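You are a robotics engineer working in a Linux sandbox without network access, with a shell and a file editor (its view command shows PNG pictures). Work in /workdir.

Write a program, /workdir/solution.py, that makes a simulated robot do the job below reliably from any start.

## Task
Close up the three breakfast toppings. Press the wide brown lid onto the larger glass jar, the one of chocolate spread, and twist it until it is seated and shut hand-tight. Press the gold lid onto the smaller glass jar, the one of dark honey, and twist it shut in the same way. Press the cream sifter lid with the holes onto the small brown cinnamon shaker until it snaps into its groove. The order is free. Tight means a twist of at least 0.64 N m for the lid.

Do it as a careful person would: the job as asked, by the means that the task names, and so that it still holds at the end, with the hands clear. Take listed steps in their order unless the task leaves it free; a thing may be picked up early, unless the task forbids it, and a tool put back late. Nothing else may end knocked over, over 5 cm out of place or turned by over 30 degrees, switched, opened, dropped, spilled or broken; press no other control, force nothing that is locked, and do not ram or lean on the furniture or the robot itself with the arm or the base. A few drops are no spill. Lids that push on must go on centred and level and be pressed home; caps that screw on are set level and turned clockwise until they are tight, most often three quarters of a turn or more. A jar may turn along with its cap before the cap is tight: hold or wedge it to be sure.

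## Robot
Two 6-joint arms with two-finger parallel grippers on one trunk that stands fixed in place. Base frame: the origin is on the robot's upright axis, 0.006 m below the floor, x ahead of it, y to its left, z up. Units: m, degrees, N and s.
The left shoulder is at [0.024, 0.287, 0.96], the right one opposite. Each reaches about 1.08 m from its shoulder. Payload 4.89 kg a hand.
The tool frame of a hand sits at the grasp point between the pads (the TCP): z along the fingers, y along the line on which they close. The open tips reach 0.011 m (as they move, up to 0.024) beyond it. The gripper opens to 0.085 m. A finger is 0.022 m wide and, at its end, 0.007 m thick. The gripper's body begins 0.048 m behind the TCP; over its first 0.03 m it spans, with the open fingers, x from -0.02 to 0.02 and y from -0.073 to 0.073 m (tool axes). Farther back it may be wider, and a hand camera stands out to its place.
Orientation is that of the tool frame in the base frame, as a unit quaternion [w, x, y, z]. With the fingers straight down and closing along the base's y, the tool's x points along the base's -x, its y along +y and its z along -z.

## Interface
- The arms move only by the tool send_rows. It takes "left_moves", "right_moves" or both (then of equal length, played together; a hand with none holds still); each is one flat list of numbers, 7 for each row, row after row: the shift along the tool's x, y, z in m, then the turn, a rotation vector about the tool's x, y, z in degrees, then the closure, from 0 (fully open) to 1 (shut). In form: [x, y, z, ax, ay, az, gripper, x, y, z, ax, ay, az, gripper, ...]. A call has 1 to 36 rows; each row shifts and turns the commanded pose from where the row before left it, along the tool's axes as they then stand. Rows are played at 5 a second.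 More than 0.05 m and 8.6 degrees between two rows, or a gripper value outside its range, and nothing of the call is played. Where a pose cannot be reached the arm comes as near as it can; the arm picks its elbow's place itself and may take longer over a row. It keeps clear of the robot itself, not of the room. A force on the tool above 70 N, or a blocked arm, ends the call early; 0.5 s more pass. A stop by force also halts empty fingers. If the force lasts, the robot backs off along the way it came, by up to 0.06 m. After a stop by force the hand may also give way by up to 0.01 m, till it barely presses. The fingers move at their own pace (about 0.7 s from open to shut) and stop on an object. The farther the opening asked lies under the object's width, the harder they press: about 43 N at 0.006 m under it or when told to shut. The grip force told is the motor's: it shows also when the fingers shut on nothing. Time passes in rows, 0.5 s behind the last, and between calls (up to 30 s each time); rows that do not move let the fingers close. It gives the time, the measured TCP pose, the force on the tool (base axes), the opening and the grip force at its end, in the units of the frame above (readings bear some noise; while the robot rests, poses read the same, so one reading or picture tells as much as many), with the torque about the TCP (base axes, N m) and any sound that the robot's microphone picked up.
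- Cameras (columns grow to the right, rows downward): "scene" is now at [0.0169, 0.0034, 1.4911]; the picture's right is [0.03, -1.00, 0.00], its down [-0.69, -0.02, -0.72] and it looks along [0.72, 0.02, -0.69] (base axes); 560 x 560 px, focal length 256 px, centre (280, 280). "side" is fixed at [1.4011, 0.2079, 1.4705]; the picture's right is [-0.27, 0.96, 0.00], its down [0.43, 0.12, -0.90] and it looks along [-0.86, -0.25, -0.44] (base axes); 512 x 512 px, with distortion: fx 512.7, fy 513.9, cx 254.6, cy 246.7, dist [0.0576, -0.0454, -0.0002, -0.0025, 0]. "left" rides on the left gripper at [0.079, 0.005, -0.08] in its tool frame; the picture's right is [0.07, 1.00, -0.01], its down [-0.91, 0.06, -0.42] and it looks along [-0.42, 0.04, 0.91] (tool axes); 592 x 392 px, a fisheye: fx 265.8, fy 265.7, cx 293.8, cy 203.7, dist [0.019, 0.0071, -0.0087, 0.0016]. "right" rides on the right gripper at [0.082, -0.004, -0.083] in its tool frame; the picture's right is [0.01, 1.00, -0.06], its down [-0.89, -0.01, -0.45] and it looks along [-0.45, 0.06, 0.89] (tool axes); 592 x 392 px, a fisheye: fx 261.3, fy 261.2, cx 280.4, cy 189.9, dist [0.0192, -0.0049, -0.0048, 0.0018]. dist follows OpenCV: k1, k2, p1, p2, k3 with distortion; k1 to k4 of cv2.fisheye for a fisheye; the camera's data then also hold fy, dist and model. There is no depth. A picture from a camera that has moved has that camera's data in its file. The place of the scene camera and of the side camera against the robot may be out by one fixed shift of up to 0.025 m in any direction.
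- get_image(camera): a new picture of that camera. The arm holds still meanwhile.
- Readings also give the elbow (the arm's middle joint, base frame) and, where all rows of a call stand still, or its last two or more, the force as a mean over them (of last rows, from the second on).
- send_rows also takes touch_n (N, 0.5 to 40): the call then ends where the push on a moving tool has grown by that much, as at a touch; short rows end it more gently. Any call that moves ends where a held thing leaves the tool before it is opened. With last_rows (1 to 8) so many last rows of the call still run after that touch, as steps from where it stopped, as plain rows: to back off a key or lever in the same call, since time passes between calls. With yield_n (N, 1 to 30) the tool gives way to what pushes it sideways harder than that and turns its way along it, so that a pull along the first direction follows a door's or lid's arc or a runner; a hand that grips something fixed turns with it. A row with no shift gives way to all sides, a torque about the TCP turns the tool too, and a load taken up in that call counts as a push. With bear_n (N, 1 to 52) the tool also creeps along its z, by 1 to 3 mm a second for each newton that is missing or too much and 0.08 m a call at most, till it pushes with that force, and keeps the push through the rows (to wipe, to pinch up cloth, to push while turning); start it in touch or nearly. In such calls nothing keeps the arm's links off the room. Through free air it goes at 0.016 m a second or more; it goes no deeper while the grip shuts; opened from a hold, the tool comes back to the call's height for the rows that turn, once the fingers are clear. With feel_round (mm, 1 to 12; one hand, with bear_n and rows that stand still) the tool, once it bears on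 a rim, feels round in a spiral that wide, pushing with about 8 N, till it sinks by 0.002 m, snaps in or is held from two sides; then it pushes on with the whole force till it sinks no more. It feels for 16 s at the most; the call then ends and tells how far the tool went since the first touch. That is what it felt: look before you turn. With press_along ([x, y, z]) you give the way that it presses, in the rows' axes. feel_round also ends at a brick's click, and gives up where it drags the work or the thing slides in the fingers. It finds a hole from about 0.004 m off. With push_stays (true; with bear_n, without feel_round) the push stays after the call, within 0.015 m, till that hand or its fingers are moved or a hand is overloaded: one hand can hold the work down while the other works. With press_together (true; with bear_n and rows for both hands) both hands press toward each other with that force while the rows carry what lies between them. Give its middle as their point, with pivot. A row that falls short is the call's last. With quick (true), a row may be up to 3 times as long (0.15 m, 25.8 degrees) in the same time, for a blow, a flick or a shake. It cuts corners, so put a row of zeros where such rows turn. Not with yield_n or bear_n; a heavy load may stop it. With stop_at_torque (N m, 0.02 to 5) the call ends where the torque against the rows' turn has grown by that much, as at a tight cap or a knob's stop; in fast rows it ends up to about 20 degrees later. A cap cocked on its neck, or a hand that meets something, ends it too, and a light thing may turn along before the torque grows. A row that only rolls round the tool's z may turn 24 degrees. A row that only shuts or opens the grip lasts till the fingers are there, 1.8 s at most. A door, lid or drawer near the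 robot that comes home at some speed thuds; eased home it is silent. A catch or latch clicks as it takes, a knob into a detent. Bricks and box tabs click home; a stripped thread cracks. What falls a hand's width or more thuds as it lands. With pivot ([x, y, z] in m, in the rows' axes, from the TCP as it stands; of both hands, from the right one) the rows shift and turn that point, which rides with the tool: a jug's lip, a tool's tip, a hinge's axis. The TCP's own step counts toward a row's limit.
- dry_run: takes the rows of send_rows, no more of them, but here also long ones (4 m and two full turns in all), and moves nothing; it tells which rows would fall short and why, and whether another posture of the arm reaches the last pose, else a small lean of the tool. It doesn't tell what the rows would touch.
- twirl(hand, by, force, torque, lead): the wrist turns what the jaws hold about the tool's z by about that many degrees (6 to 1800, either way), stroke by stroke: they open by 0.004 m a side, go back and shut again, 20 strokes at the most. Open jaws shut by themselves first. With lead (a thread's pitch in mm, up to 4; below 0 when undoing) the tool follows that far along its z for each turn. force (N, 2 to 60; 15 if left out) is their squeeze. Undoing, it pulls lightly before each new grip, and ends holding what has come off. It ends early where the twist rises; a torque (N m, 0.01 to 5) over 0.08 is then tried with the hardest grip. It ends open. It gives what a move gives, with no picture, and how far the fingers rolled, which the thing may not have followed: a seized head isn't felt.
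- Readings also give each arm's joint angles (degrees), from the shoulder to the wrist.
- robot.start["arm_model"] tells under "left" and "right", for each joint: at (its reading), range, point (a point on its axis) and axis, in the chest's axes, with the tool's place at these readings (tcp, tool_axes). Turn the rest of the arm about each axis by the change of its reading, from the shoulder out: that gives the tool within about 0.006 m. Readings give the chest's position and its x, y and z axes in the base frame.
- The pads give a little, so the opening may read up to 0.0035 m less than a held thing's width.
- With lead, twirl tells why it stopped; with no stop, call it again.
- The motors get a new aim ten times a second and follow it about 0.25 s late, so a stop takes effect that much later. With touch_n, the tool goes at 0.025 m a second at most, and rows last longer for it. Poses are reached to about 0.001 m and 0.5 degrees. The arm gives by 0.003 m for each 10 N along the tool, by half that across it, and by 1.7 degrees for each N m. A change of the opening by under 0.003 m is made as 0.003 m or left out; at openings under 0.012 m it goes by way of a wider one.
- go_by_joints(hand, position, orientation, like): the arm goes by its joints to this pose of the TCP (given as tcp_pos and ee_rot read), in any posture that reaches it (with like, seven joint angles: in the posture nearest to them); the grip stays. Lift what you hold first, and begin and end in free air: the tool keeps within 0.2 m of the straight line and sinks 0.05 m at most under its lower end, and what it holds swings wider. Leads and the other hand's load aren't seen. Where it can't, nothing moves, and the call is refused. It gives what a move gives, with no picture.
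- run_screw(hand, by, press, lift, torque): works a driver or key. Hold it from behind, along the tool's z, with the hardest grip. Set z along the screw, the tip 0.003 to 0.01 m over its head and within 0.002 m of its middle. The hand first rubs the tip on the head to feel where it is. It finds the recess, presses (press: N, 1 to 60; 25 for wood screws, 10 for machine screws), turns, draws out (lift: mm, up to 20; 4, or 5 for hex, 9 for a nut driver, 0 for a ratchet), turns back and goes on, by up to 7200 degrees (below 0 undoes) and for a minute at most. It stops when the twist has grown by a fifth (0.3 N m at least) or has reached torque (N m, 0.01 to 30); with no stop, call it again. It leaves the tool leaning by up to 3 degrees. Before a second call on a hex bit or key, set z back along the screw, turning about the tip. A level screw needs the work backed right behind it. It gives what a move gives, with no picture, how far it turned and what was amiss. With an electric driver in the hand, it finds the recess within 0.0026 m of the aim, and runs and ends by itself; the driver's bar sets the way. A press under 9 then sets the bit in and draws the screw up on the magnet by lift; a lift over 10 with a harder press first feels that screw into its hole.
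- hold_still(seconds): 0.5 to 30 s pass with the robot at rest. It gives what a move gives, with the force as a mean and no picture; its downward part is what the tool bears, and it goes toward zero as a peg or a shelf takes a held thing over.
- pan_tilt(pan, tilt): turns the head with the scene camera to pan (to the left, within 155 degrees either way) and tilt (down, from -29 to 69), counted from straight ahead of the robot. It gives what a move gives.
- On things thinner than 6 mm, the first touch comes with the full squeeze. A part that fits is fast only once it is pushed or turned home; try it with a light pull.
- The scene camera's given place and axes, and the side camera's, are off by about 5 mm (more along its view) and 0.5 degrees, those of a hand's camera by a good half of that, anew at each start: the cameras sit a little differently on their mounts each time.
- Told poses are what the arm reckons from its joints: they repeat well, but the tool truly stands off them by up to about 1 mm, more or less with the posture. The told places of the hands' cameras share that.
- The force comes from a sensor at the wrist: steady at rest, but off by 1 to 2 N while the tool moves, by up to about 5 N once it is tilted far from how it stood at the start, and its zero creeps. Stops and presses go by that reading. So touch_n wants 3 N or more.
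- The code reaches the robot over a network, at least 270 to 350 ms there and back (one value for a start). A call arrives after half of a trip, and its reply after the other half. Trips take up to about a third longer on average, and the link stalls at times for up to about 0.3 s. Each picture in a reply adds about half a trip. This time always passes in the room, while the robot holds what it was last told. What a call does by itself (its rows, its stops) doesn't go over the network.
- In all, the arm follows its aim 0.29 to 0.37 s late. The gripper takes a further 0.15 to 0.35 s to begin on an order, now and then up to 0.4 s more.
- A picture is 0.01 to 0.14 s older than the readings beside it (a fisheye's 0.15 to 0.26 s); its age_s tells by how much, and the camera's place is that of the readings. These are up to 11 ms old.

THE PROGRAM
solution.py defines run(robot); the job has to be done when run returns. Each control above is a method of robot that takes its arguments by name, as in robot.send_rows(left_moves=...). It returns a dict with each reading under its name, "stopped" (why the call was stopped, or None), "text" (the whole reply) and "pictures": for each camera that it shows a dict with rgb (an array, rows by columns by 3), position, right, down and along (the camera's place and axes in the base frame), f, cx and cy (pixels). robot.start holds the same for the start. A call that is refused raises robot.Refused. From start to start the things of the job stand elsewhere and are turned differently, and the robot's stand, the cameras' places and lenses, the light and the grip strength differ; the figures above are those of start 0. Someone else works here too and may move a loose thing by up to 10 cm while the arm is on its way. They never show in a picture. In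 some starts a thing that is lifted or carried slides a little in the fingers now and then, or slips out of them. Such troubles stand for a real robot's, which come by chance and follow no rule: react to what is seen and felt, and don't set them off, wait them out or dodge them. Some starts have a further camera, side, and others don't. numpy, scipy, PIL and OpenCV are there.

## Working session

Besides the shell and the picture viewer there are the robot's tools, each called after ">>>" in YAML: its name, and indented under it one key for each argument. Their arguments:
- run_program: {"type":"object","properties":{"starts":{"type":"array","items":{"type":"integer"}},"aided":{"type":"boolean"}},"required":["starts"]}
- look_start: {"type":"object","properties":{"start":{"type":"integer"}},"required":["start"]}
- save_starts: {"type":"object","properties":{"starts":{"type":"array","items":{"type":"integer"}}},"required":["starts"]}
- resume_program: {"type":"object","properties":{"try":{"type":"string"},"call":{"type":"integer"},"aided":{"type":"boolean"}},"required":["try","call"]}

Start 0 reads:
time: 0.0
left_tcp_pos: [0.4403, 0.1768, 1.2288]
left_ee_rot: [-0.001, -0.001, 1.0, -0.001]
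left_wrist_force: [0.0, 0.0, 0.0]
left_moment: [0.0, 0.0, 0.0]
left_finger_gap: 0.0851
left_gripper_force: 0.2
left_joint angles: [15.3, -6.8, 0.0, 83.7, 76.8, 89.9, 15.4]
left_elbow: [0.009, 0.4271, 1.3818]
right_tcp_pos: [0.358, -0.1502, 1.2745]
right_ee_rot: [0.0, 0.001, 1.0, 0.0]
right_wrist_force: [0.0, 0.0, 0.0]
right_moment: [0.0, 0.0, 0.0]
right_finger_gap: 0.0851
right_gripper_force: 0.1
right_joint angles: [22.7, -11.8, 0.0, 80.7, 69.0, 90.0, 22.8]
right_elbow: [-0.0229, -0.4468, 1.376]
chest position: [-0.0, -0.0001, 0.9601]
chest axes: [[1.0, -0.0003, 0.0], [0.0003, 1.0, 0.0], [0.0, 0.0, 1.0]]
head pan, tilt: [1.9, 43.7]
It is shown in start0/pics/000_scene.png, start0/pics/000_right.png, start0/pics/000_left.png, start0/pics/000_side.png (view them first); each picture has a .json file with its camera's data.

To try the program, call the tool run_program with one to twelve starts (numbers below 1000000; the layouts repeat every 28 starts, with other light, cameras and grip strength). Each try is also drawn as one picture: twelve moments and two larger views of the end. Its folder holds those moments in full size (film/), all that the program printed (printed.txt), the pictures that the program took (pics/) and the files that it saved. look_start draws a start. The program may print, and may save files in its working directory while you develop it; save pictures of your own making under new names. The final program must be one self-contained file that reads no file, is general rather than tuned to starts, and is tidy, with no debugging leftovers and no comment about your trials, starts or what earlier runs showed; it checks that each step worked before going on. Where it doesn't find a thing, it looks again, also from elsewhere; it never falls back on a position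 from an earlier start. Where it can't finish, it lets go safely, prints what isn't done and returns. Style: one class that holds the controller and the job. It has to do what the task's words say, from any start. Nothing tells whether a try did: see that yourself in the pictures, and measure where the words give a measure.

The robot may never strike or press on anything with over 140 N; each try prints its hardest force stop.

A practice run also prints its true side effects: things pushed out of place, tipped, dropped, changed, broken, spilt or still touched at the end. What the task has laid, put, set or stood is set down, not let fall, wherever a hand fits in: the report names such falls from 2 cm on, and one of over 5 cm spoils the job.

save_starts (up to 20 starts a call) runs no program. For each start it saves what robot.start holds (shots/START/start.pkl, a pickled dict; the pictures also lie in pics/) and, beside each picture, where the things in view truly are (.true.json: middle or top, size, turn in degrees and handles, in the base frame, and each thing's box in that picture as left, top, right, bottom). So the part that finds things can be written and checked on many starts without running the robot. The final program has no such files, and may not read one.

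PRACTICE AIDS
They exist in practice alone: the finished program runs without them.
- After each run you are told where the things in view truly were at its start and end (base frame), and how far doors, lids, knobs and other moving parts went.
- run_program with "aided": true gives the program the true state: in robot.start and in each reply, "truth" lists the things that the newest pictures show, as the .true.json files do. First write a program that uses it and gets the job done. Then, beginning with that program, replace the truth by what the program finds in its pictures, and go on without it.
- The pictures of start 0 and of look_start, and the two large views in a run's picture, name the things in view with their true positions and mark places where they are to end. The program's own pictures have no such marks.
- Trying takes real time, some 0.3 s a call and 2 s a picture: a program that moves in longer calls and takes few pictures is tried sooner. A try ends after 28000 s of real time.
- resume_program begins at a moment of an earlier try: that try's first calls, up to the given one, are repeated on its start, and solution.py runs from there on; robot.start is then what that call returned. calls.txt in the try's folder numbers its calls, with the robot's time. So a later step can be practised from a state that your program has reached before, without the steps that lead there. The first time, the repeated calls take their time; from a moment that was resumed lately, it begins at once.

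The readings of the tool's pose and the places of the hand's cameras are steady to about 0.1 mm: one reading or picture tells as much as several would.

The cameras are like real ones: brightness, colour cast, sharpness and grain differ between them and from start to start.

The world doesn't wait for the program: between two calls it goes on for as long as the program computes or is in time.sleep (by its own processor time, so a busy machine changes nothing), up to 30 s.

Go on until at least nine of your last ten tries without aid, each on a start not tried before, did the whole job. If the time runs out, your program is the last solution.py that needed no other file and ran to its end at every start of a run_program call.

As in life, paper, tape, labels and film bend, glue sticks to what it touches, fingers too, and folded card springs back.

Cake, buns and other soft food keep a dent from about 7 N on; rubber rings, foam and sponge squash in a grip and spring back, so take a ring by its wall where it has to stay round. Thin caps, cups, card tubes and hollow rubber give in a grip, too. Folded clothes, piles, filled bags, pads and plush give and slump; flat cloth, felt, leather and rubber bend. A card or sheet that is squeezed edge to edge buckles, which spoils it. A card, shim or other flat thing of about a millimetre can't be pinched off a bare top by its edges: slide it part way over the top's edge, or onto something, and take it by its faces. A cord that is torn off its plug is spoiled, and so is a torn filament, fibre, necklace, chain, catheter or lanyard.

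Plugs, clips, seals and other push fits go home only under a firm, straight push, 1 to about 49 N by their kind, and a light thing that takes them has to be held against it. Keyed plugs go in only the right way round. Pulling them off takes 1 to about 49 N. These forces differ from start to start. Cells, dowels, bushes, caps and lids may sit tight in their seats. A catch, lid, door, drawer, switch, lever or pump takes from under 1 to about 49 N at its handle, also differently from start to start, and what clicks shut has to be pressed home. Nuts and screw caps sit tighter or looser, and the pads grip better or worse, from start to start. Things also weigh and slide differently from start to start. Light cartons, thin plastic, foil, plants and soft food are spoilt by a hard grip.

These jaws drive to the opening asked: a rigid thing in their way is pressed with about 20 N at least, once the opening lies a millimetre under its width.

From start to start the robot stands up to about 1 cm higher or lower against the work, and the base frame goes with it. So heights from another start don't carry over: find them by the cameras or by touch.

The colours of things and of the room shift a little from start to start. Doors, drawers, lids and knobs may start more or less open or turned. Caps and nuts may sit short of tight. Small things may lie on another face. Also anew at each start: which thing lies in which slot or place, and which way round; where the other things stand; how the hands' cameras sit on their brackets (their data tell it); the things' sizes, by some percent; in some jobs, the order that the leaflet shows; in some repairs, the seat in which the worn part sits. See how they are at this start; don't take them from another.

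```bash
cd /workdir; ls -laR . | head -60; for f in start0/pics/*.json; do echo $f; cat $f; echo; done; nproc; free -g; python3 -V; pip list 2>/dev/null
```

```text
.:
total 16
drwxr-xr-x  4 agent agent 4096 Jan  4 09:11 .
drwxr-xr-x 22 root  root  4096 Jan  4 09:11 ..
drwxr-xr-x  2 agent agent 4096 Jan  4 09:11 pics
drwxr-xr-x  3 agent agent 4096 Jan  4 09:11 start0

./pics:
total 8
drwxr-xr-x 2 agent agent 4096 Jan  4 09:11 .
drwxr-xr-x 4 agent agent 4096 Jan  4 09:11 ..

./start0:
total 12
drwxr-xr-x 3 agent agent 4096 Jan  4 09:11 .
drwxr-xr-x 4 agent agent 4096 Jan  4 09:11 ..
drwxr-xr-x 2 agent agent 4096 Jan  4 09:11 pics

./start0/pics:
total 1796
drwxr-xr-x 2 agent agent   4096 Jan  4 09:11 .
drwxr-xr-x 3 agent agent   4096 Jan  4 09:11 ..
-rw-r--r-- 1 agent agent    272 Jan  1  1970 000_left.json
-rw-r--r-- 1 agent agent 424214 Jan  1  1970 000_left.png
-rw-r--r-- 1 agent agent    276 Jan  1  1970 000_right.json
-rw-r--r-- 1 agent agent 392344 Jan  1  1970 000_right.png
-rw-r--r-- 1 agent agent    197 Jan  1  1970 000_scene.json
-rw-r--r-- 1 agent agent 528010 Jan  1  1970 000_scene.png
-rw-r--r-- 1 agent agent    278 Jan  1  1970 000_side.json
-rw-r--r-- 1 agent agent 465441 Jan  1  1970 000_side.png
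start0/pics/000_left.json
{"position": [0.3607, 0.1816, 1.3097], "right": [-0.0729, 0.9972, 0.0126], "down": [0.9056, 0.0609, 0.4196], "along": [0.4177, 0.042, -0.9076], "f": 265.8, "cx": 293.8, "cy": 203.7, "fy": 265.7, "dist": [0.019, 0.0071, -0.0087, 0.0016], "model": "fisheye", "age_s": 0.181}
start0/pics/000_right.json
{"position": [0.2757, -0.1535, 1.358], "right": [-0.0134, 0.9984, 0.0551], "down": [0.8904, -0.0132, 0.4551], "along": [0.4551, 0.0552, -0.8887], "f": 261.3, "cx": 280.4, "cy": 189.9, "fy": 261.2, "dist": [0.0192, -0.0049, -0.0048, 0.0018], "model": "fisheye", "age_s": 0.174}
start0/pics/000_scene.json
{"position": [0.0169, 0.0034, 1.4911], "right": [0.0328, -0.9995, 0.0], "down": [-0.6908, -0.0227, -0.7227], "along": [0.7223, 0.0237, -0.6912], "f": 256.4, "cx": 280.0, "cy": 280.0, "age_s": 0.04}
start0/pics/000_side.json
{"position": [1.4011, 0.2079, 1.4705], "right": [-0.2738, 0.9618, 0.0], "down": [0.4259, 0.1213, -0.8966], "along": [-0.8624, -0.2455, -0.4428], "f": 512.7, "cx": 254.6, "cy": 246.7, "fy": 513.9, "dist": [0.0576, -0.0454, -0.0002, -0.0025, 0], "model": "radial", "age_s": 0.077}
2
               total        used        free      shared  buff/cache   available
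Mem:               3           0           3           0           0           3
Swap:              0           0           0
Python 3.13.15
```

View /workdir/start0/pics/000_scene.png

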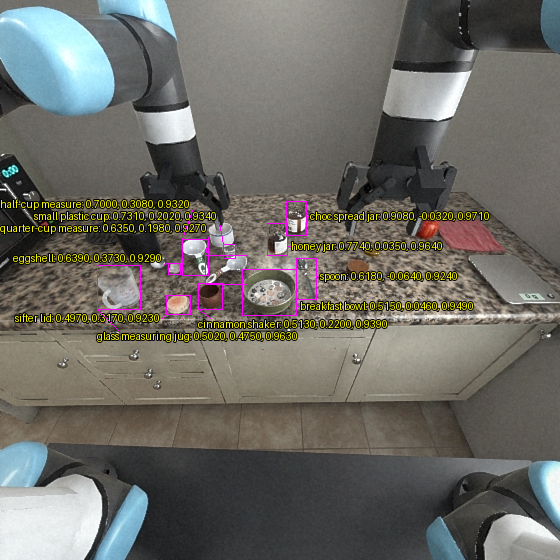

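View /workdir/start0/pics/000_right.png

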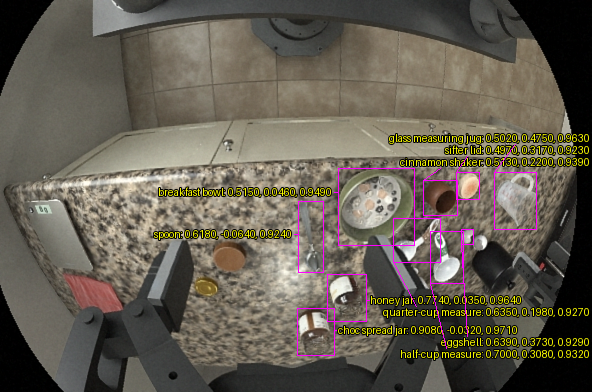

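View /workdir/start0/pics/000_left.png

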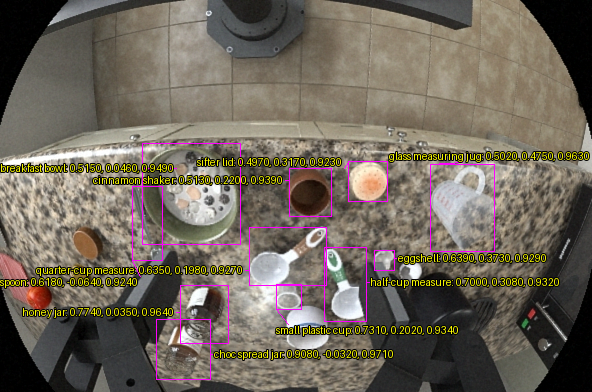

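View /workdir/start0/pics/000_side.png

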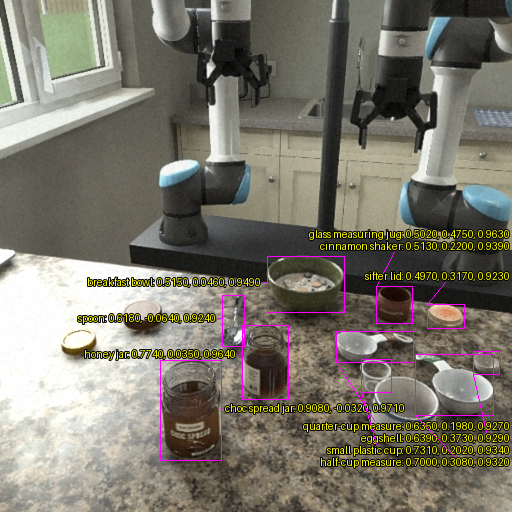

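>>> save_starts:
  starts: [0,1,2,3,4,5,6,7,8,9,10,11,12,13,14,15,16,17,18,19]

```text
shots/0: start.pkl, pics/000_scene.true.json, pics/000_right.true.json, pics/000_left.true.json, pics/000_side.true.json
shots/1: start.pkl, pics/000_scene.true.json, pics/000_right.true.json, pics/000_left.true.json, pics/000_side.true.json
shots/2: start.pkl, pics/000_scene.true.json, pics/000_right.true.json, pics/000_left.true.json, pics/000_side.true.json
shots/3: start.pkl, pics/000_scene.true.json, pics/000_right.true.json, pics/000_left.true.json, pics/000_side.true.json
shots/4: start.pkl, pics/000_scene.true.json, pics/000_right.true.json, pics/000_left.true.json, pics/000_side.true.json
shots/5: start.pkl, pics/000_scene.true.json, pics/000_right.true.json, pics/000_left.true.json, pics/000_side.true.json
shots/6: start.pkl, pics/000_scene.true.json, pics/000_right.true.json, pics/000_left.true.json, pics/000_side.true.json
shots/7: start.pkl, pics/000_scene.true.json, pics/000_right.true.json, pics/000_left.true.json, pics/000_side.true.json
shots/8: start.pkl, pics/000_scene.true.json, pics/000_right.true.json, pics/000_left.true.json, pics/000_side.true.json
shots/9: start.pkl, pics/000_scene.true.json, pics/000_right.true.json, pics/000_left.true.json, pics/000_side.true.json
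shots/10: start.pkl, pics/000_scene.true.json, pics/000_right.true.json, pics/000_left.true.json, pics/000_side.true.json
shots/11: start.pkl, pics/000_scene.true.json, pics/000_right.true.json, pics/000_left.true.json, pics/000_side.true.json
shots/12: start.pkl, pics/000_scene.true.json, pics/000_right.true.json, pics/000_left.true.json, pics/000_side.true.json
shots/13: start.pkl, pics/000_scene.true.json, pics/000_right.true.json, pics/000_left.true.json, pics/000_side.true.json
shots/14: start.pkl, pics/000_scene.true.json, pics/000_right.true.json, pics/000_left.true.json, pics/000_side.true.json
shots/15: start.pkl, pics/000_scene.true.json, pics/000_right.true.json, pics/000_left.true.json, pics/000_side.true.json
shots/16: start.pkl, pics/000_scene.true.json, pics/000_right.true.json, pics/000_left.true.json, pics/000_side.true.json
shots/17: start.pkl, pics/000_scene.true.json, pics/000_right.true.json, pics/000_left.true.json, pics/000_side.true.json
shots/18: start.pkl, pics/000_scene.true.json, pics/000_right.true.json, pics/000_left.true.json, pics/000_side.true.json
shots/19: start.pkl, pics/000_scene.true.json, pics/000_right.true.json, pics/000_left.true.json, pics/000_side.true.json
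```

```bash
cd /workdir; ls shots shots/0 pics | head -100; cat shots/0/*scene*.true.json
```

```text
pics:

shots:
0
1
10
11
12
13
14
15
16
17
18
19
2
3
4
5
6
7
8
9

shots/0:
pics
start.pklcat: 'shots/0/*scene*.true.json': No such file or directory
```

```bash
cd /workdir; ls shots/0/pics; for c in scene right; do cat shots/0/pics/000_$c.true.json; echo; echo; done; python3 -c "
import pickle
d=pickle.load(open('shots/0/start.pkl','rb'))
for k,v in d.items():
    if k=='pictures':
        for c,p in v.items(): print(c,{a:(b if a!='rgb' else b.shape) for a,b in p.items()})
    else: print(repr(k),v)
import cv2,scipy,numpy;print(cv2.__version__,scipy.__version__,numpy.__version__)
"; python3 -c "import torch"; python3 -c "import sklearn"; python3 -c "import matplotlib"; which gcc g++ cc
```

```text
000_left.json
000_left.png
000_left.true.json
000_right.json
000_right.png
000_right.true.json
000_scene.json
000_scene.png
000_scene.true.json
000_side.json
000_side.png
000_side.true.json
{"time_s": 0.0, "things": [{"name": "cinnamon shaker", "centre": [0.513, 0.22, 0.939], "size": [0.063, 0.062, 0.046], "yaw": 12.0, "tilt": 0, "foot_top_z": [0.916, 0.962], "box": [198, 283, 222, 309]}, {"name": "choc spread jar", "centre": [0.908, -0.032, 0.971], "size": [0.078, 0.078, 0.11], "yaw": 110.0, "tilt": 0, "foot_top_z": [0.916, 1.026], "box": [286, 201, 306, 235]}, {"name": "honey jar", "centre": [0.774, 0.035, 0.964], "size": [0.07, 0.07, 0.096], "yaw": -3.0, "tilt": 0, "foot_top_z": [0.916, 1.012], "box": [267, 223, 287, 255]}, {"name": "breakfast bowl", "centre": [0.515, 0.046, 0.949], "size": [0.15, 0.148, 0.067], "yaw": 36.0, "tilt": 0, "foot_top_z": [0.916, 0.983], "box": [242, 269, 296, 315]}, {"name": "sifter lid", "centre": [0.497, 0.317, 0.923], "size": [0.068, 0.066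, 0.015], "yaw": -3.0, "tilt": 0, "foot_top_z": [0.916, 0.931], "box": [166, 295, 190, 314]}, {"name": "quarter-cup measure", "centre": [0.635, 0.198, 0.927], "size": [0.155, 0.067, 0.031], "yaw": 129.0, "tilt": 7, "foot_top_z": [0.902, 0.952], "box": [205, 255, 247, 284]}, {"name": "glass measuring jug", "centre": [0.502, 0.475, 0.963], "size": [0.134, 0.088, 0.094], "yaw": 1.0, "tilt": 0, "foot_top_z": [0.916, 1.01], "box": [97, 265, 140, 309]}, {"name": "eggshell", "centre": [0.639, 0.373, 0.929], "size": [0.041, 0.039, 0.026], "yaw": 24.0, "tilt": 7, "foot_top_z": [0.912, 0.945], "box": [168, 263, 180, 274]}, {"name": "small plastic cup", "centre": [0.731, 0.202, 0.934], "size": [0.047, 0.047, 0.037], "yaw": -16.0, "tilt": 0, "foot_top_z": [0.916, 0.952], "box": [223, 244, 235, 258]}, {"name": "half-cup measure", "centre": [0.7, 0.308, 0.932], "size": [0.165, 0.08, 0.04], "yaw": -150.0, "tilt": 7, "foot_top_z": [0.901, 0.964], "box": [182, 239, 208, 275]}, {"name": "spoon", "centre": [0.618, -0.064, 0.924], "size": [0.186, 0.039, 0.016], "yaw": 13.0, "tilt": 3, "foot_top_z": [0.915, 0.933], "box": [296, 258, 316, 299]}]}

{"time_s": 0.0, "things": [{"name": "cinnamon shaker", "centre": [0.513, 0.22, 0.939], "size": [0.063, 0.062, 0.046], "yaw": 12.0, "tilt": 0, "foot_top_z": [0.916, 0.962], "box": [423, 180, 457, 215]}, {"name": "choc spread jar", "centre": [0.908, -0.032, 0.971], "size": [0.078, 0.078, 0.11], "yaw": 110.0, "tilt": 0, "foot_top_z": [0.916, 1.026], "box": [297, 308, 334, 355]}, {"name": "honey jar", "centre": [0.774, 0.035, 0.964], "size": [0.07, 0.07, 0.096], "yaw": -3.0, "tilt": 0, "foot_top_z": [0.916, 1.012], "box": [327, 274, 366, 321]}, {"name": "breakfast bowl", "centre": [0.515, 0.046, 0.949], "size": [0.15, 0.148, 0.067], "yaw": 36.0, "tilt":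 0, "foot_top_z": [0.916, 0.983], "box": [338, 168, 414, 245]}, {"name": "sifter lid", "centre": [0.497, 0.317, 0.923], "size": [0.068, 0.066, 0.015], "yaw": -3.0, "tilt": 0, "foot_top_z": [0.916, 0.931], "box": [456, 172, 479, 199]}, {"name": "quarter-cup measure", "centre": [0.635, 0.198, 0.927], "size": [0.155, 0.067, 0.031], "yaw": 129.0, "tilt": 7, "foot_top_z": [0.902, 0.952], "box": [393, 218, 440, 262]}, {"name": "glass measuring jug", "centre": [0.502, 0.475, 0.963], "size": [0.134, 0.088, 0.094], "yaw": 1.0, "tilt": 0, "foot_top_z": [0.916, 1.01], "box": [494, 172, 536, 229]}, {"name": "eggshell", "centre": [0.639, 0.373, 0.929], "size": [0.041, 0.039, 0.026], "yaw": 24.0, "tilt": 7, "foot_top_z": [0.912, 0.945], "box": [461, 229, 473, 244]}, {"name": "small plastic cup", "centre": [0.731, 0.202, 0.934], "size": [0.047, 0.047, 0.037], "yaw": -16.0, "tilt": 0, "foot_top_z": [0.916, 0.952]}, {"name": "half-cup measure", "centre": [0.7, 0.308, 0.932], "size": [0.165, 0.08, 0.04], "yaw": -150.0, "tilt": 7, "foot_top_z": [0.901, 0.964], "box": [430, 231, 463, 283]}, {"name": "spoon", "centre": [0.618, -0.064, 0.924], "size": [0.186, 0.039, 0.016], "yaw": 13.0, "tilt": 3, "foot_top_z": [0.915, 0.933], "box": [298, 201, 323, 272]}]}

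'stopped' None
'text' time: 0.0
left_tcp_pos: [0.4403, 0.1768, 1.2288]
left_ee_rot: [-0.001, -0.001, 1.0, -0.001]
left_wrist_force: [0.0, 0.0, 0.0]
left_moment: [0.0, 0.0, 0.0]
left_finger_gap: 0.0851
left_gripper_force: 0.2
left_joint angles: [15.3, -6.8, 0.0, 83.7, 76.8, 89.9, 15.4]
left_elbow: [0.009, 0.4271, 1.3818]
right_tcp_pos: [0.358, -0.1502, 1.2745]
right_ee_rot: [0.0, 0.001, 1.0, 0.0]
right_wrist_force: [0.0, 0.0, 0.0]
right_moment: [0.0, 0.0, 0.0]
right_finger_gap: 0.0851
right_gripper_force: 0.1
right_joint angles: [22.7, -11.8, 0.0, 80.7, 69.0, 90.0, 22.8]
right_elbow: [-0.0229, -0.4468, 1.376]
chest position: [-0.0, -0.0001, 0.9601]
chest axes: [[1.0, -0.0003, 0.0], [0.0003, 1.0, 0.0], [0.0, 0.0, 1.0]]
head pan, tilt: [1.9, 43.7]
'time' 0.0
'left_tcp_pos' [0.4403, 0.1768, 1.2288]
'left_ee_rot' [-0.001, -0.001, 1.0, -0.001]
'left_wrist_force' [0.0, 0.0, 0.0]
'left_moment' [0.0, 0.0, 0.0]
'left_finger_gap' 0.0851
'left_gripper_force' 0.2
'left_joint angles' [15.3, -6.8, 0.0, 83.7, 76.8, 89.9, 15.4]
'left_elbow' [0.009, 0.4271, 1.3818]
'right_tcp_pos' [0.358, -0.1502, 1.2745]
'right_ee_rot' [0.0, 0.001, 1.0, 0.0]
'right_wrist_force' [0.0, 0.0, 0.0]
'right_moment' [0.0, 0.0, 0.0]
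'right_finger_gap' 0.0851
'right_gripper_force' 0.1
'right_joint angles' [22.7, -11.8, 0.0, 80.7, 69.0, 90.0, 22.8]
'right_elbow' [-0.0229, -0.4468, 1.376]
'chest position' [-0.0, -0.0001, 0.9601]
'chest axes' [[1.0, -0.0003, 0.0], [0.0003, 1.0, 0.0], [0.0, 0.0, 1.0]]
'head pan, tilt' [1.9, 43.7]
scene {'position': array([0.0169, 0.0034, 1.4911]), 'right': array([ 0.0328, -0.9995,  0.    ]), 'down': array([-0.6908, -0.0227, -0.7227]), 'along': array([ 0.7223,  0.0237, -0.6912]), 'f': 256.4, 'cx': 280.0, 'cy': 280.0, 'age_s': 0.04, 'rgb': (560, 560, 3)}
right {'position': array([ 0.2757, -0.1535,  1.358 ]), 'right': array([-0.0134,  0.9984,  0.0551]), 'down': array([ 0.8904, -0.0132,  0.4551]), 'along': array([ 0.4551,  0.0552, -0.8887]), 'f': 261.3, 'cx': 280.4, 'cy': 189.9, 'fy': 261.2, 'dist': array([ 0.0192, -0.0049, -0.0048,  0.0018]), 'model': 'fisheye', 'age_s': 0.174, 'rgb': (392, 592, 3)}
left {'position': array([0.3607, 0.1816, 1.3097]), 'right': array([-0.0729,  0.9972,  0.0126]), 'down': array([0.9056, 0.0609, 0.4196]), 'along': array([ 0.4177,  0.042 , -0.9076]), 'f': 265.8, 'cx': 293.8, 'cy': 203.7, 'fy': 265.7, 'dist': array([ 0.019 ,  0.0071, -0.0087,  0.0016]), 'model': 'fisheye', 'age_s': 0.181, 'rgb': (392, 592, 3)}
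side {'position': array([1.4011, 0.2079, 1.4705]), 'right': array([-0.2738,  0.9618,  0.    ]), 'down': array([ 0.4259,  0.1213, -0.8966]), 'along': array([-0.8624, -0.2455, -0.4428]), 'f': 512.7, 'cx': 254.6, 'cy': 246.7, 'fy': 513.9, 'dist': array([ 0.0576, -0.0454, -0.0002, -0.0025,  0.    ]), 'model': 'radial', 'age_s': 0.077, 'rgb': (512, 512, 3)}
'arm_model' {'left': {'at': [15.27, -6.85, 0.0, 83.74, 76.83, 89.89, 15.39], 'range': [[-170.0, 170.0], [-95.0, 112.0], [0.0, 0.0], [2.0, 164.0], [-66.0, 273.0], [-170.0, 170.0], [-175.0, 175.0]], 'point': [[0.06, 0.42, 0.0], [0.0237, 0.2869, 0.0], [0.0237, 0.2869, 0.0], [0.0093, 0.4266, 0.422], [0.3776, 0.3261, 0.5108], [0.3442, 0.2035, 0.5108], [0.4405, 0.1771, 0.4107]], 'axis': [[0.0, 0.0, -1.0], [0.2633, 0.9647, 0.0], [0.0, 0.0, 0.0], [0.2633, 0.9647, 0.0], [-0.2633, -0.9647, 0.0], [0.9647, -0.2633, -0.0012], [0.0016, 0.0015, 1.0]], 'slides': [False, False, False, False, False, False, False], 'tcp': [0.4402, 0.1769, 0.2687], 'tool_axes': [[-1.0, -0.0021, 0.0016], [-0.0021, 1.0, -0.0015], [-0.0016, -0.0015, -1.0]]}, 'right': {'at': [22.68, -11.77, 0.0, 80.75, 68.96, 89.97, 22.8], 'range': [[-170.0, 170.0], [-95.0, 112.0], [0.0, 0.0], [2.0, 164.0], [-66.0, 273.0], [-170.0, 170.0], [-175.0, 175.0]], 'point': [[0.06, -0.42, 0.0], [0.0068, -0.2927, 0.0], [0.0068, -0.2927, 0.0], [-0.0227, -0.447, 0.4161], [0.3149, -0.3059, 0.5567], [0.2659, -0.1887, 0.5567], [0.3581, -0.1501, 0.4567]], 'axis': [[0.0, 0.0, 1.0], [-0.3857, 0.9226, 0.0], [0.0, 0.0, 0.0], [-0.3857, 0.9226, 0.0], [0.3857, -0.9226, 0.0], [-0.9226, -0.3857, 0.0003], [-0.0005, 0.0003, -1.0]], 'slides': [False, False, False, False, False, False, False], 'tcp': [0.3581, -0.1501, 0.3146], 'tool_axes': [[-1.0, 0.002, 0.0005], [0.002, 1.0, 0.0003], [-0.0005, 0.0003, -1.0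]]}}
4.12.0 1.16.1 2.3.5Traceback (most recent call last):
  File "<string>", line 1, in <module>
    import torch
ModuleNotFoundError: No module named 'torch'
Traceback (most recent call last):
  File "<string>", line 1, in <module>
    import sklearn
ModuleNotFoundError: No module named 'sklearn'
Traceback (most recent call last):
  File "<string>", line 1, in <module>
    import matplotlib
ModuleNotFoundError: No module named 'matplotlib'
which: no gcc in (/usr/local/sbin:/usr/local/bin:/usr/sbin:/usr/bin:/sbin:/bin)
which: no g++ in (/usr/local/sbin:/usr/local/bin:/usr/sbin:/usr/bin:/sbin:/bin)
which: no cc in (/usr/local/sbin:/usr/local/bin:/usr/sbin:/usr/bin:/sbin:/bin)
```

```bash
cd /workdir; mkdir -p dev out; cat > dev/summ.py <<'E'
import json,glob,pickle,sys,os
for s in sorted(int(x) for x in os.listdir('shots')):
    T={}
    for f in glob.glob(f'shots/{s}/pics/*.true.json'):
        for t in json.load(open(f))['things']: T[t['name']]=t
    d=pickle.load(open(f'shots/{s}/start.pkl','rb'))
    print(s,d['left_tcp_pos'],d['right_tcp_pos'],d['head pan, tilt'],list(d['pictures']))
    for n,t in sorted(T.items()):
        if any(k in n for k in('jar','lid','shaker')): print('   ',n,t['centre'],t['size'],t['foot_top_z'],t['tilt'],[ (k,t[k]) for k in t if k not in('name','centre','size','yaw','tilt','foot_top_z','box')])
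    print('      others:',[(n,t['centre'][:2]) for n,t in T.items() if not any(k in n for k in('jar','lid','shaker'))])
E
python3 dev/summ.py
python3 - <<'E'
import cv2,numpy as np
for k in range(0,20,10):
    ims=[cv2.imread(f'/workdir/shots/{s}/pics/000_scene.png')[150:390] for s in range(k,k+10)]
    ims=[cv2.resize(i,None,fx=1.6,fy=1.6,interpolation=cv2.INTER_CUBIC) for i in ims]
    cv2.imwrite(f'/workdir/out/m{k}.png',np.vstack([np.hstack(ims[i:i+2]) for i in range(0,10,2)]))
E
```

```text
0 [0.4403, 0.1768, 1.2288] [0.358, -0.1502, 1.2745] [1.9, 43.7] ['scene', 'right', 'left', 'side']
    choc spread jar [0.908, -0.032, 0.971] [0.078, 0.078, 0.11] [0.916, 1.026] 0 []
    cinnamon shaker [0.513, 0.22, 0.939] [0.063, 0.062, 0.046] [0.916, 0.962] 0 []
    honey jar [0.774, 0.035, 0.964] [0.07, 0.07, 0.096] [0.916, 1.012] 0 []
    sifter lid [0.497, 0.317, 0.923] [0.068, 0.066, 0.015] [0.916, 0.931] 0 []
      others: [('breakfast bowl', [0.515, 0.046]), ('quarter-cup measure', [0.635, 0.198]), ('glass measuring jug', [0.502, 0.475]), ('eggshell', [0.639, 0.373]), ('small plastic cup', [0.731, 0.202]), ('half-cup measure', [0.7, 0.308]), ('spoon', [0.618, -0.064])]
1 [0.3797, 0.0795, 1.2731] [0.4891, -0.2737, 1.2476] [0.2, 34.6] ['scene', 'right', 'left', 'side']
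    choc spread jar [0.705, -0.267, 0.969] [0.078, 0.078, 0.11] [0.914, 1.024] 0 []
    cinnamon shaker [0.504, 0.122, 0.937] [0.063, 0.062, 0.046] [0.914, 0.961] 0 []
    honey jar [0.815, -0.19, 0.962] [0.07, 0.07, 0.096] [0.914, 1.01] 0 []
    lid [0.678, -0.373, 0.921] [0.06, 0.059, 0.014] [0.914, 0.928] 0 []
    sifter lid [0.567, 0.208, 0.922] [0.068, 0.066, 0.015] [0.914, 0.929] 0 []
      others: [('spoon', [0.564, -0.19]), ('breakfast bowl', [0.571, -0.063])]
2 [0.3683, 0.1232, 1.2793] [0.4262, -0.2082, 1.2409] [4.5, 34.8] ['scene', 'right', 'left', 'side']
    choc spread jar [0.742, -0.114, 0.965] [0.078, 0.078, 0.11] [0.91, 1.02] 0 []
    cinnamon shaker [0.475, 0.25, 0.933] [0.063, 0.062, 0.046] [0.91, 0.956] 0 []
    honey jar [0.851, -0.046, 0.958] [0.07, 0.07, 0.096] [0.91, 1.006] 0 []
    lid [0.633, -0.25, 0.92] [0.074, 0.073, 0.02] [0.91, 0.93] 0 []
      others: [('breakfast bowl', [0.521, 0.058]), ('spoon', [0.583, -0.085])]
3 [0.383, 0.0592, 1.2822] [0.48, -0.2896, 1.2574] [-7.1, 48.7] ['scene', 'right', 'left', 'side']
    choc spread jar [0.445, -0.241, 0.964] [0.078, 0.078, 0.11] [0.909, 1.019] 0 []
    cinnamon shaker [0.469, 0.183, 0.933] [0.063, 0.062, 0.046] [0.909, 0.956] 0 []
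    honey jar [0.673, -0.241, 0.957] [0.07, 0.07, 0.096] [0.909, 1.005] 0 []
    lid [0.73, -0.342, 0.916] [0.06, 0.059, 0.014] [0.909, 0.923] 0 []
    sifter lid [0.518, 0.268, 0.917] [0.068, 0.066, 0.015] [0.909, 0.924] 0 []
      others: [('breakfast bowl', [0.468, 0.005]), ('spoon', [0.553, -0.081]), ('quarter-cup measure', [0.603, 0.106])]
4 [0.4557, 0.1308, 1.1906] [0.5154, -0.3414, 1.2403] [-6.1, 36.5] ['scene', 'right', 'left', 'side']
    choc spread jar [0.699, -0.225, 0.966] [0.078, 0.078, 0.11] [0.911, 1.021] 0 []
    cinnamon shaker [0.466, 0.139, 0.934] [0.063, 0.062, 0.046] [0.911, 0.957] 0 []
    honey jar [0.844, -0.043, 0.959] [0.07, 0.07, 0.096] [0.911, 1.007] 0 []
    lid [0.677, -0.379, 0.918] [0.06, 0.059, 0.014] [0.911, 0.925] 0 []
    sifter lid [0.515, 0.257, 0.918] [0.068, 0.066, 0.015] [0.911, 0.926] 0 []
      others: [('breakfast bowl', [0.513, 0.011]), ('half-cup measure', [0.65, 0.185]), ('glass measuring jug', [0.548, 0.368]), ('spoon', [0.495, -0.17]), ('quarter-cup measure', [0.692, 0.03]), ('small plastic cup', [0.737, 0.088]), ('eggshell', [0.686, 0.334]), ('blue-rimmed ramekin', [0.786, 0.247])]
5 [0.4533, 0.1383, 1.2381] [0.518, -0.2925, 1.215] [4.9, 32.2] ['scene', 'right', 'left', 'side']
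    choc spread jar [0.735, -0.177, 0.969] [0.078, 0.078, 0.11] [0.914, 1.024] 0 []
    cinnamon shaker [0.522, 0.203, 0.937] [0.063, 0.062, 0.046] [0.914, 0.96] 0 []
    honey jar [0.879, -0.248, 0.962] [0.07, 0.07, 0.096] [0.914, 1.01] 0 []
    lid [0.703, -0.322, 0.921] [0.06, 0.059, 0.014] [0.914, 0.928] 0 []
    sifter lid [0.53, 0.319, 0.921] [0.068, 0.066, 0.015] [0.914, 0.929] 0 []
      others: [('breakfast bowl', [0.534, 0.027]), ('spoon', [0.58, -0.089]), ('quarter-cup measure', [0.652, 0.085]), ('eggshell', [0.671, 0.321]), ('small plastic cup', [0.746, 0.123]), ('half-cup measure', [0.711, 0.221]), ('glass measuring jug', [0.593, 0.453])]
6 [0.4279, 0.2042, 1.2459] [0.5472, -0.2892, 1.1918] [-0.2, 46.4] ['scene', 'right', 'left', 'side']
    choc spread jar [0.883, -0.107, 0.963] [0.078, 0.078, 0.11] [0.908, 1.018] 0 []
    cinnamon shaker [0.532, 0.163, 0.932] [0.063, 0.062, 0.046] [0.908, 0.955] 0 []
    honey jar [0.887, 0.072, 0.956] [0.07, 0.07, 0.096] [0.908, 1.004] 0 []
    lid [0.773, -0.359, 0.915] [0.06, 0.059, 0.014] [0.908, 0.922] 0 []
    sifter lid [0.609, 0.288, 0.916] [0.068, 0.066, 0.015] [0.908, 0.923] 0 []
      others: [('spoon', [0.541, -0.136]), ('glass measuring jug', [0.517, 0.382]), ('breakfast bowl', [0.518, 0.012]), ('quarter-cup measure', [0.667, 0.03]), ('eggshell', [0.696, 0.355]), ('half-cup measure', [0.714, 0.227])]
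7 [0.5022, 0.2492, 1.2237] [0.5082, -0.2362, 1.2137] [3.2, 39.6] ['scene', 'right', 'left', 'side']
    canister lid [0.64, 0.557, 1.048] [0.122, 0.122, 0.045] [1.026, 1.071] 0 []
    choc spread jar [0.706, -0.104, 0.969] [0.078, 0.078, 0.11] [0.914, 1.024] 0 []
    cinnamon shaker [0.458, 0.211, 0.937] [0.063, 0.062, 0.046] [0.914, 0.96] 0 []
    honey jar [0.783, 0.161, 0.962] [0.07, 0.07, 0.096] [0.914, 1.01] 0 []
    lid [0.708, -0.263, 0.921] [0.06, 0.059, 0.014] [0.914, 0.928] 0 []
    sifter lid [0.473, 0.308, 0.921] [0.068, 0.066, 0.015] [0.914, 0.929] 0 []
      others: [('eggshell', [0.599, 0.414]), ('spoon', [0.541, -0.124]), ('glass measuring jug', [0.461, 0.447]), ('half-cup measure', [0.636, 0.274]), ('quarter-cup measure', [0.582, 0.144]), ('small plastic cup', [0.697, 0.192]), ('breakfast bowl', [0.462, 0.026]), ('blue-rimmed ramekin', [0.783, 0.289])]
8 [0.4676, 0.3093, 1.2577] [0.381, -0.0734, 1.2421] [9.6, 35.8] ['scene', 'right', 'left', 'side']
    canister lid [0.611, 0.608, 1.043] [0.122, 0.122, 0.045] [1.021, 1.066] 0 []
    choc spread jar [0.8, -0.035, 0.964] [0.078, 0.078, 0.11] [0.909, 1.019] 0 []
    cinnamon shaker [0.44, 0.248, 0.932] [0.063, 0.062, 0.046] [0.909, 0.955] 0 []
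    honey jar [0.755, 0.085, 0.957] [0.07, 0.07, 0.096] [0.909, 1.005] 0 []
    lid [0.519, -0.149, 0.919] [0.074, 0.073, 0.02] [0.909, 0.929] 0 []
    sifter lid [0.413, 0.369, 0.916] [0.068, 0.066, 0.015] [0.909, 0.924] 0 []
      others: [('half-cup measure', [0.552, 0.311]), ('glass measuring jug', [0.385, 0.478]), ('spoon', [0.528, -0.028]), ('eggshell', [0.575, 0.489]), ('breakfast bowl', [0.473, 0.112]), ('small plastic cup', [0.665, 0.262]), ('quarter-cup measure', [0.64, 0.178]), ('oats canister', [0.611, 0.608])]
9 [0.3643, 0.1349, 1.2783] [0.412, -0.2348, 1.2733] [3.9, 38.7] ['scene', 'right', 'left', 'side']
    choc spread jar [0.825, -0.147, 0.956] [0.078, 0.078, 0.11] [0.901, 1.011] 0 []
    cinnamon shaker [0.49, 0.205, 0.924] [0.063, 0.062, 0.046] [0.901, 0.947] 0 []
    honey jar [0.933, -0.069, 0.949] [0.07, 0.07, 0.096] [0.901, 0.997] 0 []
    sifter lid [0.522, 0.335, 0.908] [0.068, 0.066, 0.015] [0.901, 0.916] 0 []
      others: [('breakfast bowl', [0.516, 0.043]), ('spoon', [0.617, -0.128])]
10 [0.4836, 0.2829, 1.2288] [0.3624, -0.1389, 1.2607] [13.1, 38.5] ['scene', 'right', 'left', 'side']
    canister lid [0.732, 0.573, 1.043] [0.122, 0.122, 0.045] [1.021, 1.066] 0 []
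    choc spread jar [0.79, -0.075, 0.964] [0.078, 0.078, 0.11] [0.909, 1.019] 0 []
    cinnamon shaker [0.458, 0.272, 0.932] [0.063, 0.062, 0.046] [0.909, 0.955] 0 []
    honey jar [0.889, 0.041, 0.957] [0.07, 0.07, 0.096] [0.909, 1.005] 0 []
    sifter lid [0.545, 0.413, 0.916] [0.068, 0.066, 0.015] [0.909, 0.924] 0 []
      others: [('half-cup measure', [0.594, 0.311]), ('breakfast bowl', [0.514, 0.129]), ('glass measuring jug', [0.497, 0.536]), ('eggshell', [0.641, 0.432]), ('quarter-cup measure', [0.66, 0.155]), ('small plastic cup', [0.73, 0.244]), ('spoon', [0.526, -0.05]), ('blue-rimmed ramekin', [0.747, 0.398])]
11 [0.5139, 0.223, 1.1839] [0.4409, -0.1752, 1.2404] [2.1, 49.8] ['scene', 'right', 'left', 'side']
    canister lid [0.656, 0.588, 1.037] [0.122, 0.122, 0.045] [1.014, 1.059] 0 []
    choc spread jar [0.853, 0.052, 0.957] [0.078, 0.078, 0.11] [0.902, 1.012] 0 []
    cinnamon shaker [0.427, 0.257, 0.925] [0.063, 0.062, 0.046] [0.902, 0.949] 0 []
    honey jar [0.801, -0.054, 0.95] [0.07, 0.07, 0.096] [0.902, 0.998] 0 []
    lid [0.66, -0.195, 0.912] [0.074, 0.073, 0.02] [0.902, 0.922] 0 []
    sifter lid [0.482, 0.36, 0.91] [0.068, 0.066, 0.015] [0.902, 0.917] 0 []
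      others: [('breakfast bowl', [0.494, 0.11]), ('small plastic cup', [0.657, 0.255]), ('half-cup measure', [0.62, 0.347]), ('quarter-cup measure', [0.676, 0.2]), ('eggshell', [0.595, 0.48]), ('spoon', [0.574, -0.064]), ('glass measuring jug', [0.452, 0.519]), ('blue-rimmed ramekin', [0.782, 0.41])]
12 [0.5657, 0.2783, 1.196] [0.5171, -0.2165, 1.2104] [13.0, 39.9] ['scene', 'right', 'left', 'side']
    canister lid [0.761, 0.59, 1.048] [0.122, 0.122, 0.045] [1.026, 1.071] 0 []
    choc spread jar [0.858, -0.112, 0.969] [0.078, 0.078, 0.11] [0.914, 1.024] 0 []
    cinnamon shaker [0.477, 0.273, 0.937] [0.063, 0.062, 0.046] [0.914, 0.96] 0 []
    honey jar [0.867, 0.12, 0.962] [0.07, 0.07, 0.096] [0.914, 1.01] 0 []
    lid [0.703, -0.222, 0.921] [0.06, 0.059, 0.014] [0.914, 0.928] 0 []
    sifter lid [0.482, 0.383, 0.921] [0.068, 0.066, 0.015] [0.914, 0.929] 0 []
      others: [('half-cup measure', [0.641, 0.3]), ('breakfast bowl', [0.539, 0.123]), ('eggshell', [0.657, 0.46]), ('quarter-cup measure', [0.662, 0.17]), ('small plastic cup', [0.734, 0.22]), ('glass measuring jug', [0.475, 0.516]), ('blue-rimmed ramekin', [0.806, 0.319]), ('spoon', [0.612, -0.039])]
13 [0.5075, 0.2381, 1.2128] [0.438, -0.1806, 1.2563] [-1.4, 32.1] ['scene', 'right', 'left', 'side']
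    canister lid [0.697, 0.559, 1.049] [0.122, 0.122, 0.045] [1.026, 1.071] 0 []
    choc spread jar [0.843, -0.101, 0.969] [0.078, 0.078, 0.11] [0.914, 1.024] 0 []
    cinnamon shaker [0.512, 0.194, 0.937] [0.063, 0.062, 0.046] [0.914, 0.961] 0 []
    honey jar [0.886, 0.12, 0.962] [0.07, 0.07, 0.096] [0.914, 1.01] 0 []
    lid [0.657, -0.273, 0.924] [0.074, 0.073, 0.02] [0.914, 0.934] 0 []
    sifter lid [0.501, 0.34, 0.922] [0.068, 0.066, 0.015] [0.914, 0.929] 0 []
      others: [('eggshell', [0.681, 0.436]), ('breakfast bowl', [0.519, 0.047]), ('half-cup measure', [0.692, 0.288]), ('quarter-cup measure', [0.675, 0.134]), ('glass measuring jug', [0.564, 0.488]), ('spoon', [0.554, -0.125]), ('small plastic cup', [0.751, 0.166]), ('blue-rimmed ramekin', [0.833, 0.233]), ('oats canister', [0.697, 0.559])]
14 [0.3693, 0.1187, 1.2882] [0.5164, -0.2177, 1.2057] [-6.1, 32.2] ['scene', 'right', 'left', 'side']
    choc spread jar [0.756, -0.182, 0.963] [0.078, 0.078, 0.11] [0.908, 1.018] 0 []
    cinnamon shaker [0.52, 0.17, 0.931] [0.063, 0.062, 0.046] [0.908, 0.955] 0 []
    honey jar [0.853, 0.013, 0.956] [0.07, 0.07, 0.096] [0.908, 1.004] 0 []
    lid [0.771, -0.325, 0.915] [0.06, 0.059, 0.014] [0.908, 0.922] 0 []
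    sifter lid [0.554, 0.257, 0.916] [0.068, 0.066, 0.015] [0.908, 0.923] 0 []
      others: [('spoon', [0.568, -0.152]), ('breakfast bowl', [0.535, 0.026])]
15 [0.366, 0.1276, 1.2794] [0.5059, -0.241, 1.2059] [2.3, 37.4] ['scene', 'right', 'left', 'side']
    choc spread jar [0.8, -0.137, 0.969] [0.078, 0.078, 0.11] [0.914, 1.024] 0 []
    cinnamon shaker [0.496, 0.199, 0.937] [0.063, 0.062, 0.046] [0.914, 0.96] 0 []
    honey jar [0.912, 0.013, 0.962] [0.07, 0.07, 0.096] [0.914, 1.01] 0 []
    lid [0.723, -0.261, 0.921] [0.06, 0.059, 0.014] [0.914, 0.928] 0 []
    sifter lid [0.544, 0.296, 0.921] [0.068, 0.066, 0.015] [0.914, 0.929] 0 []
      others: [('spoon', [0.541, -0.139]), ('breakfast bowl', [0.511, 0.068])]
16 [0.4467, 0.1596, 1.209] [0.3935, -0.2654, 1.2939] [-3.4, 44.8] ['scene', 'right', 'left', 'side']
    canister lid [0.711, 0.462, 1.054] [0.122, 0.122, 0.045] [1.031, 1.076] 0 []
    choc spread jar [0.687, -0.23, 0.974] [0.078, 0.078, 0.11] [0.919, 1.029] 0 []
    cinnamon shaker [0.487, 0.18, 0.943] [0.063, 0.062, 0.046] [0.919, 0.966] 0 []
    honey jar [0.812, -0.128, 0.967] [0.07, 0.07, 0.096] [0.919, 1.015] 0 []
    lid [0.501, -0.262, 0.929] [0.074, 0.073, 0.02] [0.919, 0.939] 0 []
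    sifter lid [0.542, 0.286, 0.927] [0.068, 0.066, 0.015] [0.919, 0.934] 0 []
      others: [('breakfast bowl', [0.473, 0.027]), ('half-cup measure', [0.602, 0.185]), ('glass measuring jug', [0.491, 0.383]), ('quarter-cup measure', [0.66, 0.043]), ('small plastic cup', [0.704, 0.093]), ('eggshell', [0.669, 0.335]), ('spoon', [0.484, -0.145]), ('blue-rimmed ramekin', [0.775, 0.152])]
17 [0.362, 0.1394, 1.2858] [0.4547, -0.1353, 1.2023] [5.0, 40.7] ['scene', 'right', 'left', 'side']
    choc spread jar [0.76, 0.028, 0.969] [0.078, 0.078, 0.11] [0.914, 1.024] 0 []
    cinnamon shaker [0.405, 0.212, 0.937] [0.063, 0.062, 0.046] [0.914, 0.96] 0 []
    honey jar [0.883, -0.079, 0.962] [0.07, 0.07, 0.096] [0.914, 1.01] 0 []
    lid [0.771, -0.279, 0.921] [0.06, 0.059, 0.014] [0.914, 0.928] 0 []
    sifter lid [0.427, 0.358, 0.921] [0.068, 0.066, 0.015] [0.914, 0.929] 0 []
      others: [('spoon', [0.524, -0.094]), ('breakfast bowl', [0.489, 0.097]), ('quarter-cup measure', [0.653, 0.141])]
18 [0.3733, 0.1064, 1.2537] [0.4698, -0.3055, 1.2001] [-10.7, 35.1] ['scene', 'right', 'left', 'side']
    choc spread jar [0.824, -0.179, 0.972] [0.078, 0.078, 0.11] [0.917, 1.027] 0 []
    cinnamon shaker [0.477, 0.122, 0.94] [0.063, 0.062, 0.046] [0.917, 0.963] 0 []
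    honey jar [0.732, -0.316, 0.965] [0.07, 0.07, 0.096] [0.917, 1.013] 0 []
    lid [0.623, -0.421, 0.924] [0.06, 0.059, 0.014] [0.917, 0.931] 0 []
    sifter lid [0.585, 0.161, 0.924] [0.068, 0.066, 0.015] [0.917, 0.932] 0 []
      others: [('spoon', [0.557, -0.194]), ('breakfast bowl', [0.483, -0.043]), ('quarter-cup measure', [0.672, -0.045]), ('eggshell', [0.631, 0.24]), ('glass measuring jug', [0.553, 0.378])]
19 [0.3793, 0.0843, 1.234] [0.4818, -0.2855, 1.1953] [-4.6, 45.6] ['scene', 'right', 'left', 'side']
    choc spread jar [0.682, -0.129, 0.957] [0.078, 0.078, 0.11] [0.902, 1.012] 0 []
    cinnamon shaker [0.468, 0.13, 0.925] [0.063, 0.062, 0.046] [0.902, 0.948] 0 []
    honey jar [0.797, -0.196, 0.95] [0.07, 0.07, 0.096] [0.902, 0.998] 0 []
    lid [0.651, -0.354, 0.909] [0.06, 0.059, 0.014] [0.902, 0.916] 0 []
    sifter lid [0.548, 0.241, 0.909] [0.068, 0.066, 0.015] [0.902, 0.917] 0 []
      others: [('spoon', [0.557, -0.182]), ('breakfast bowl', [0.49, -0.008]), ('glass measuring jug', [0.536, 0.374]), ('quarter-cup measure', [0.664, 0.022])]
```

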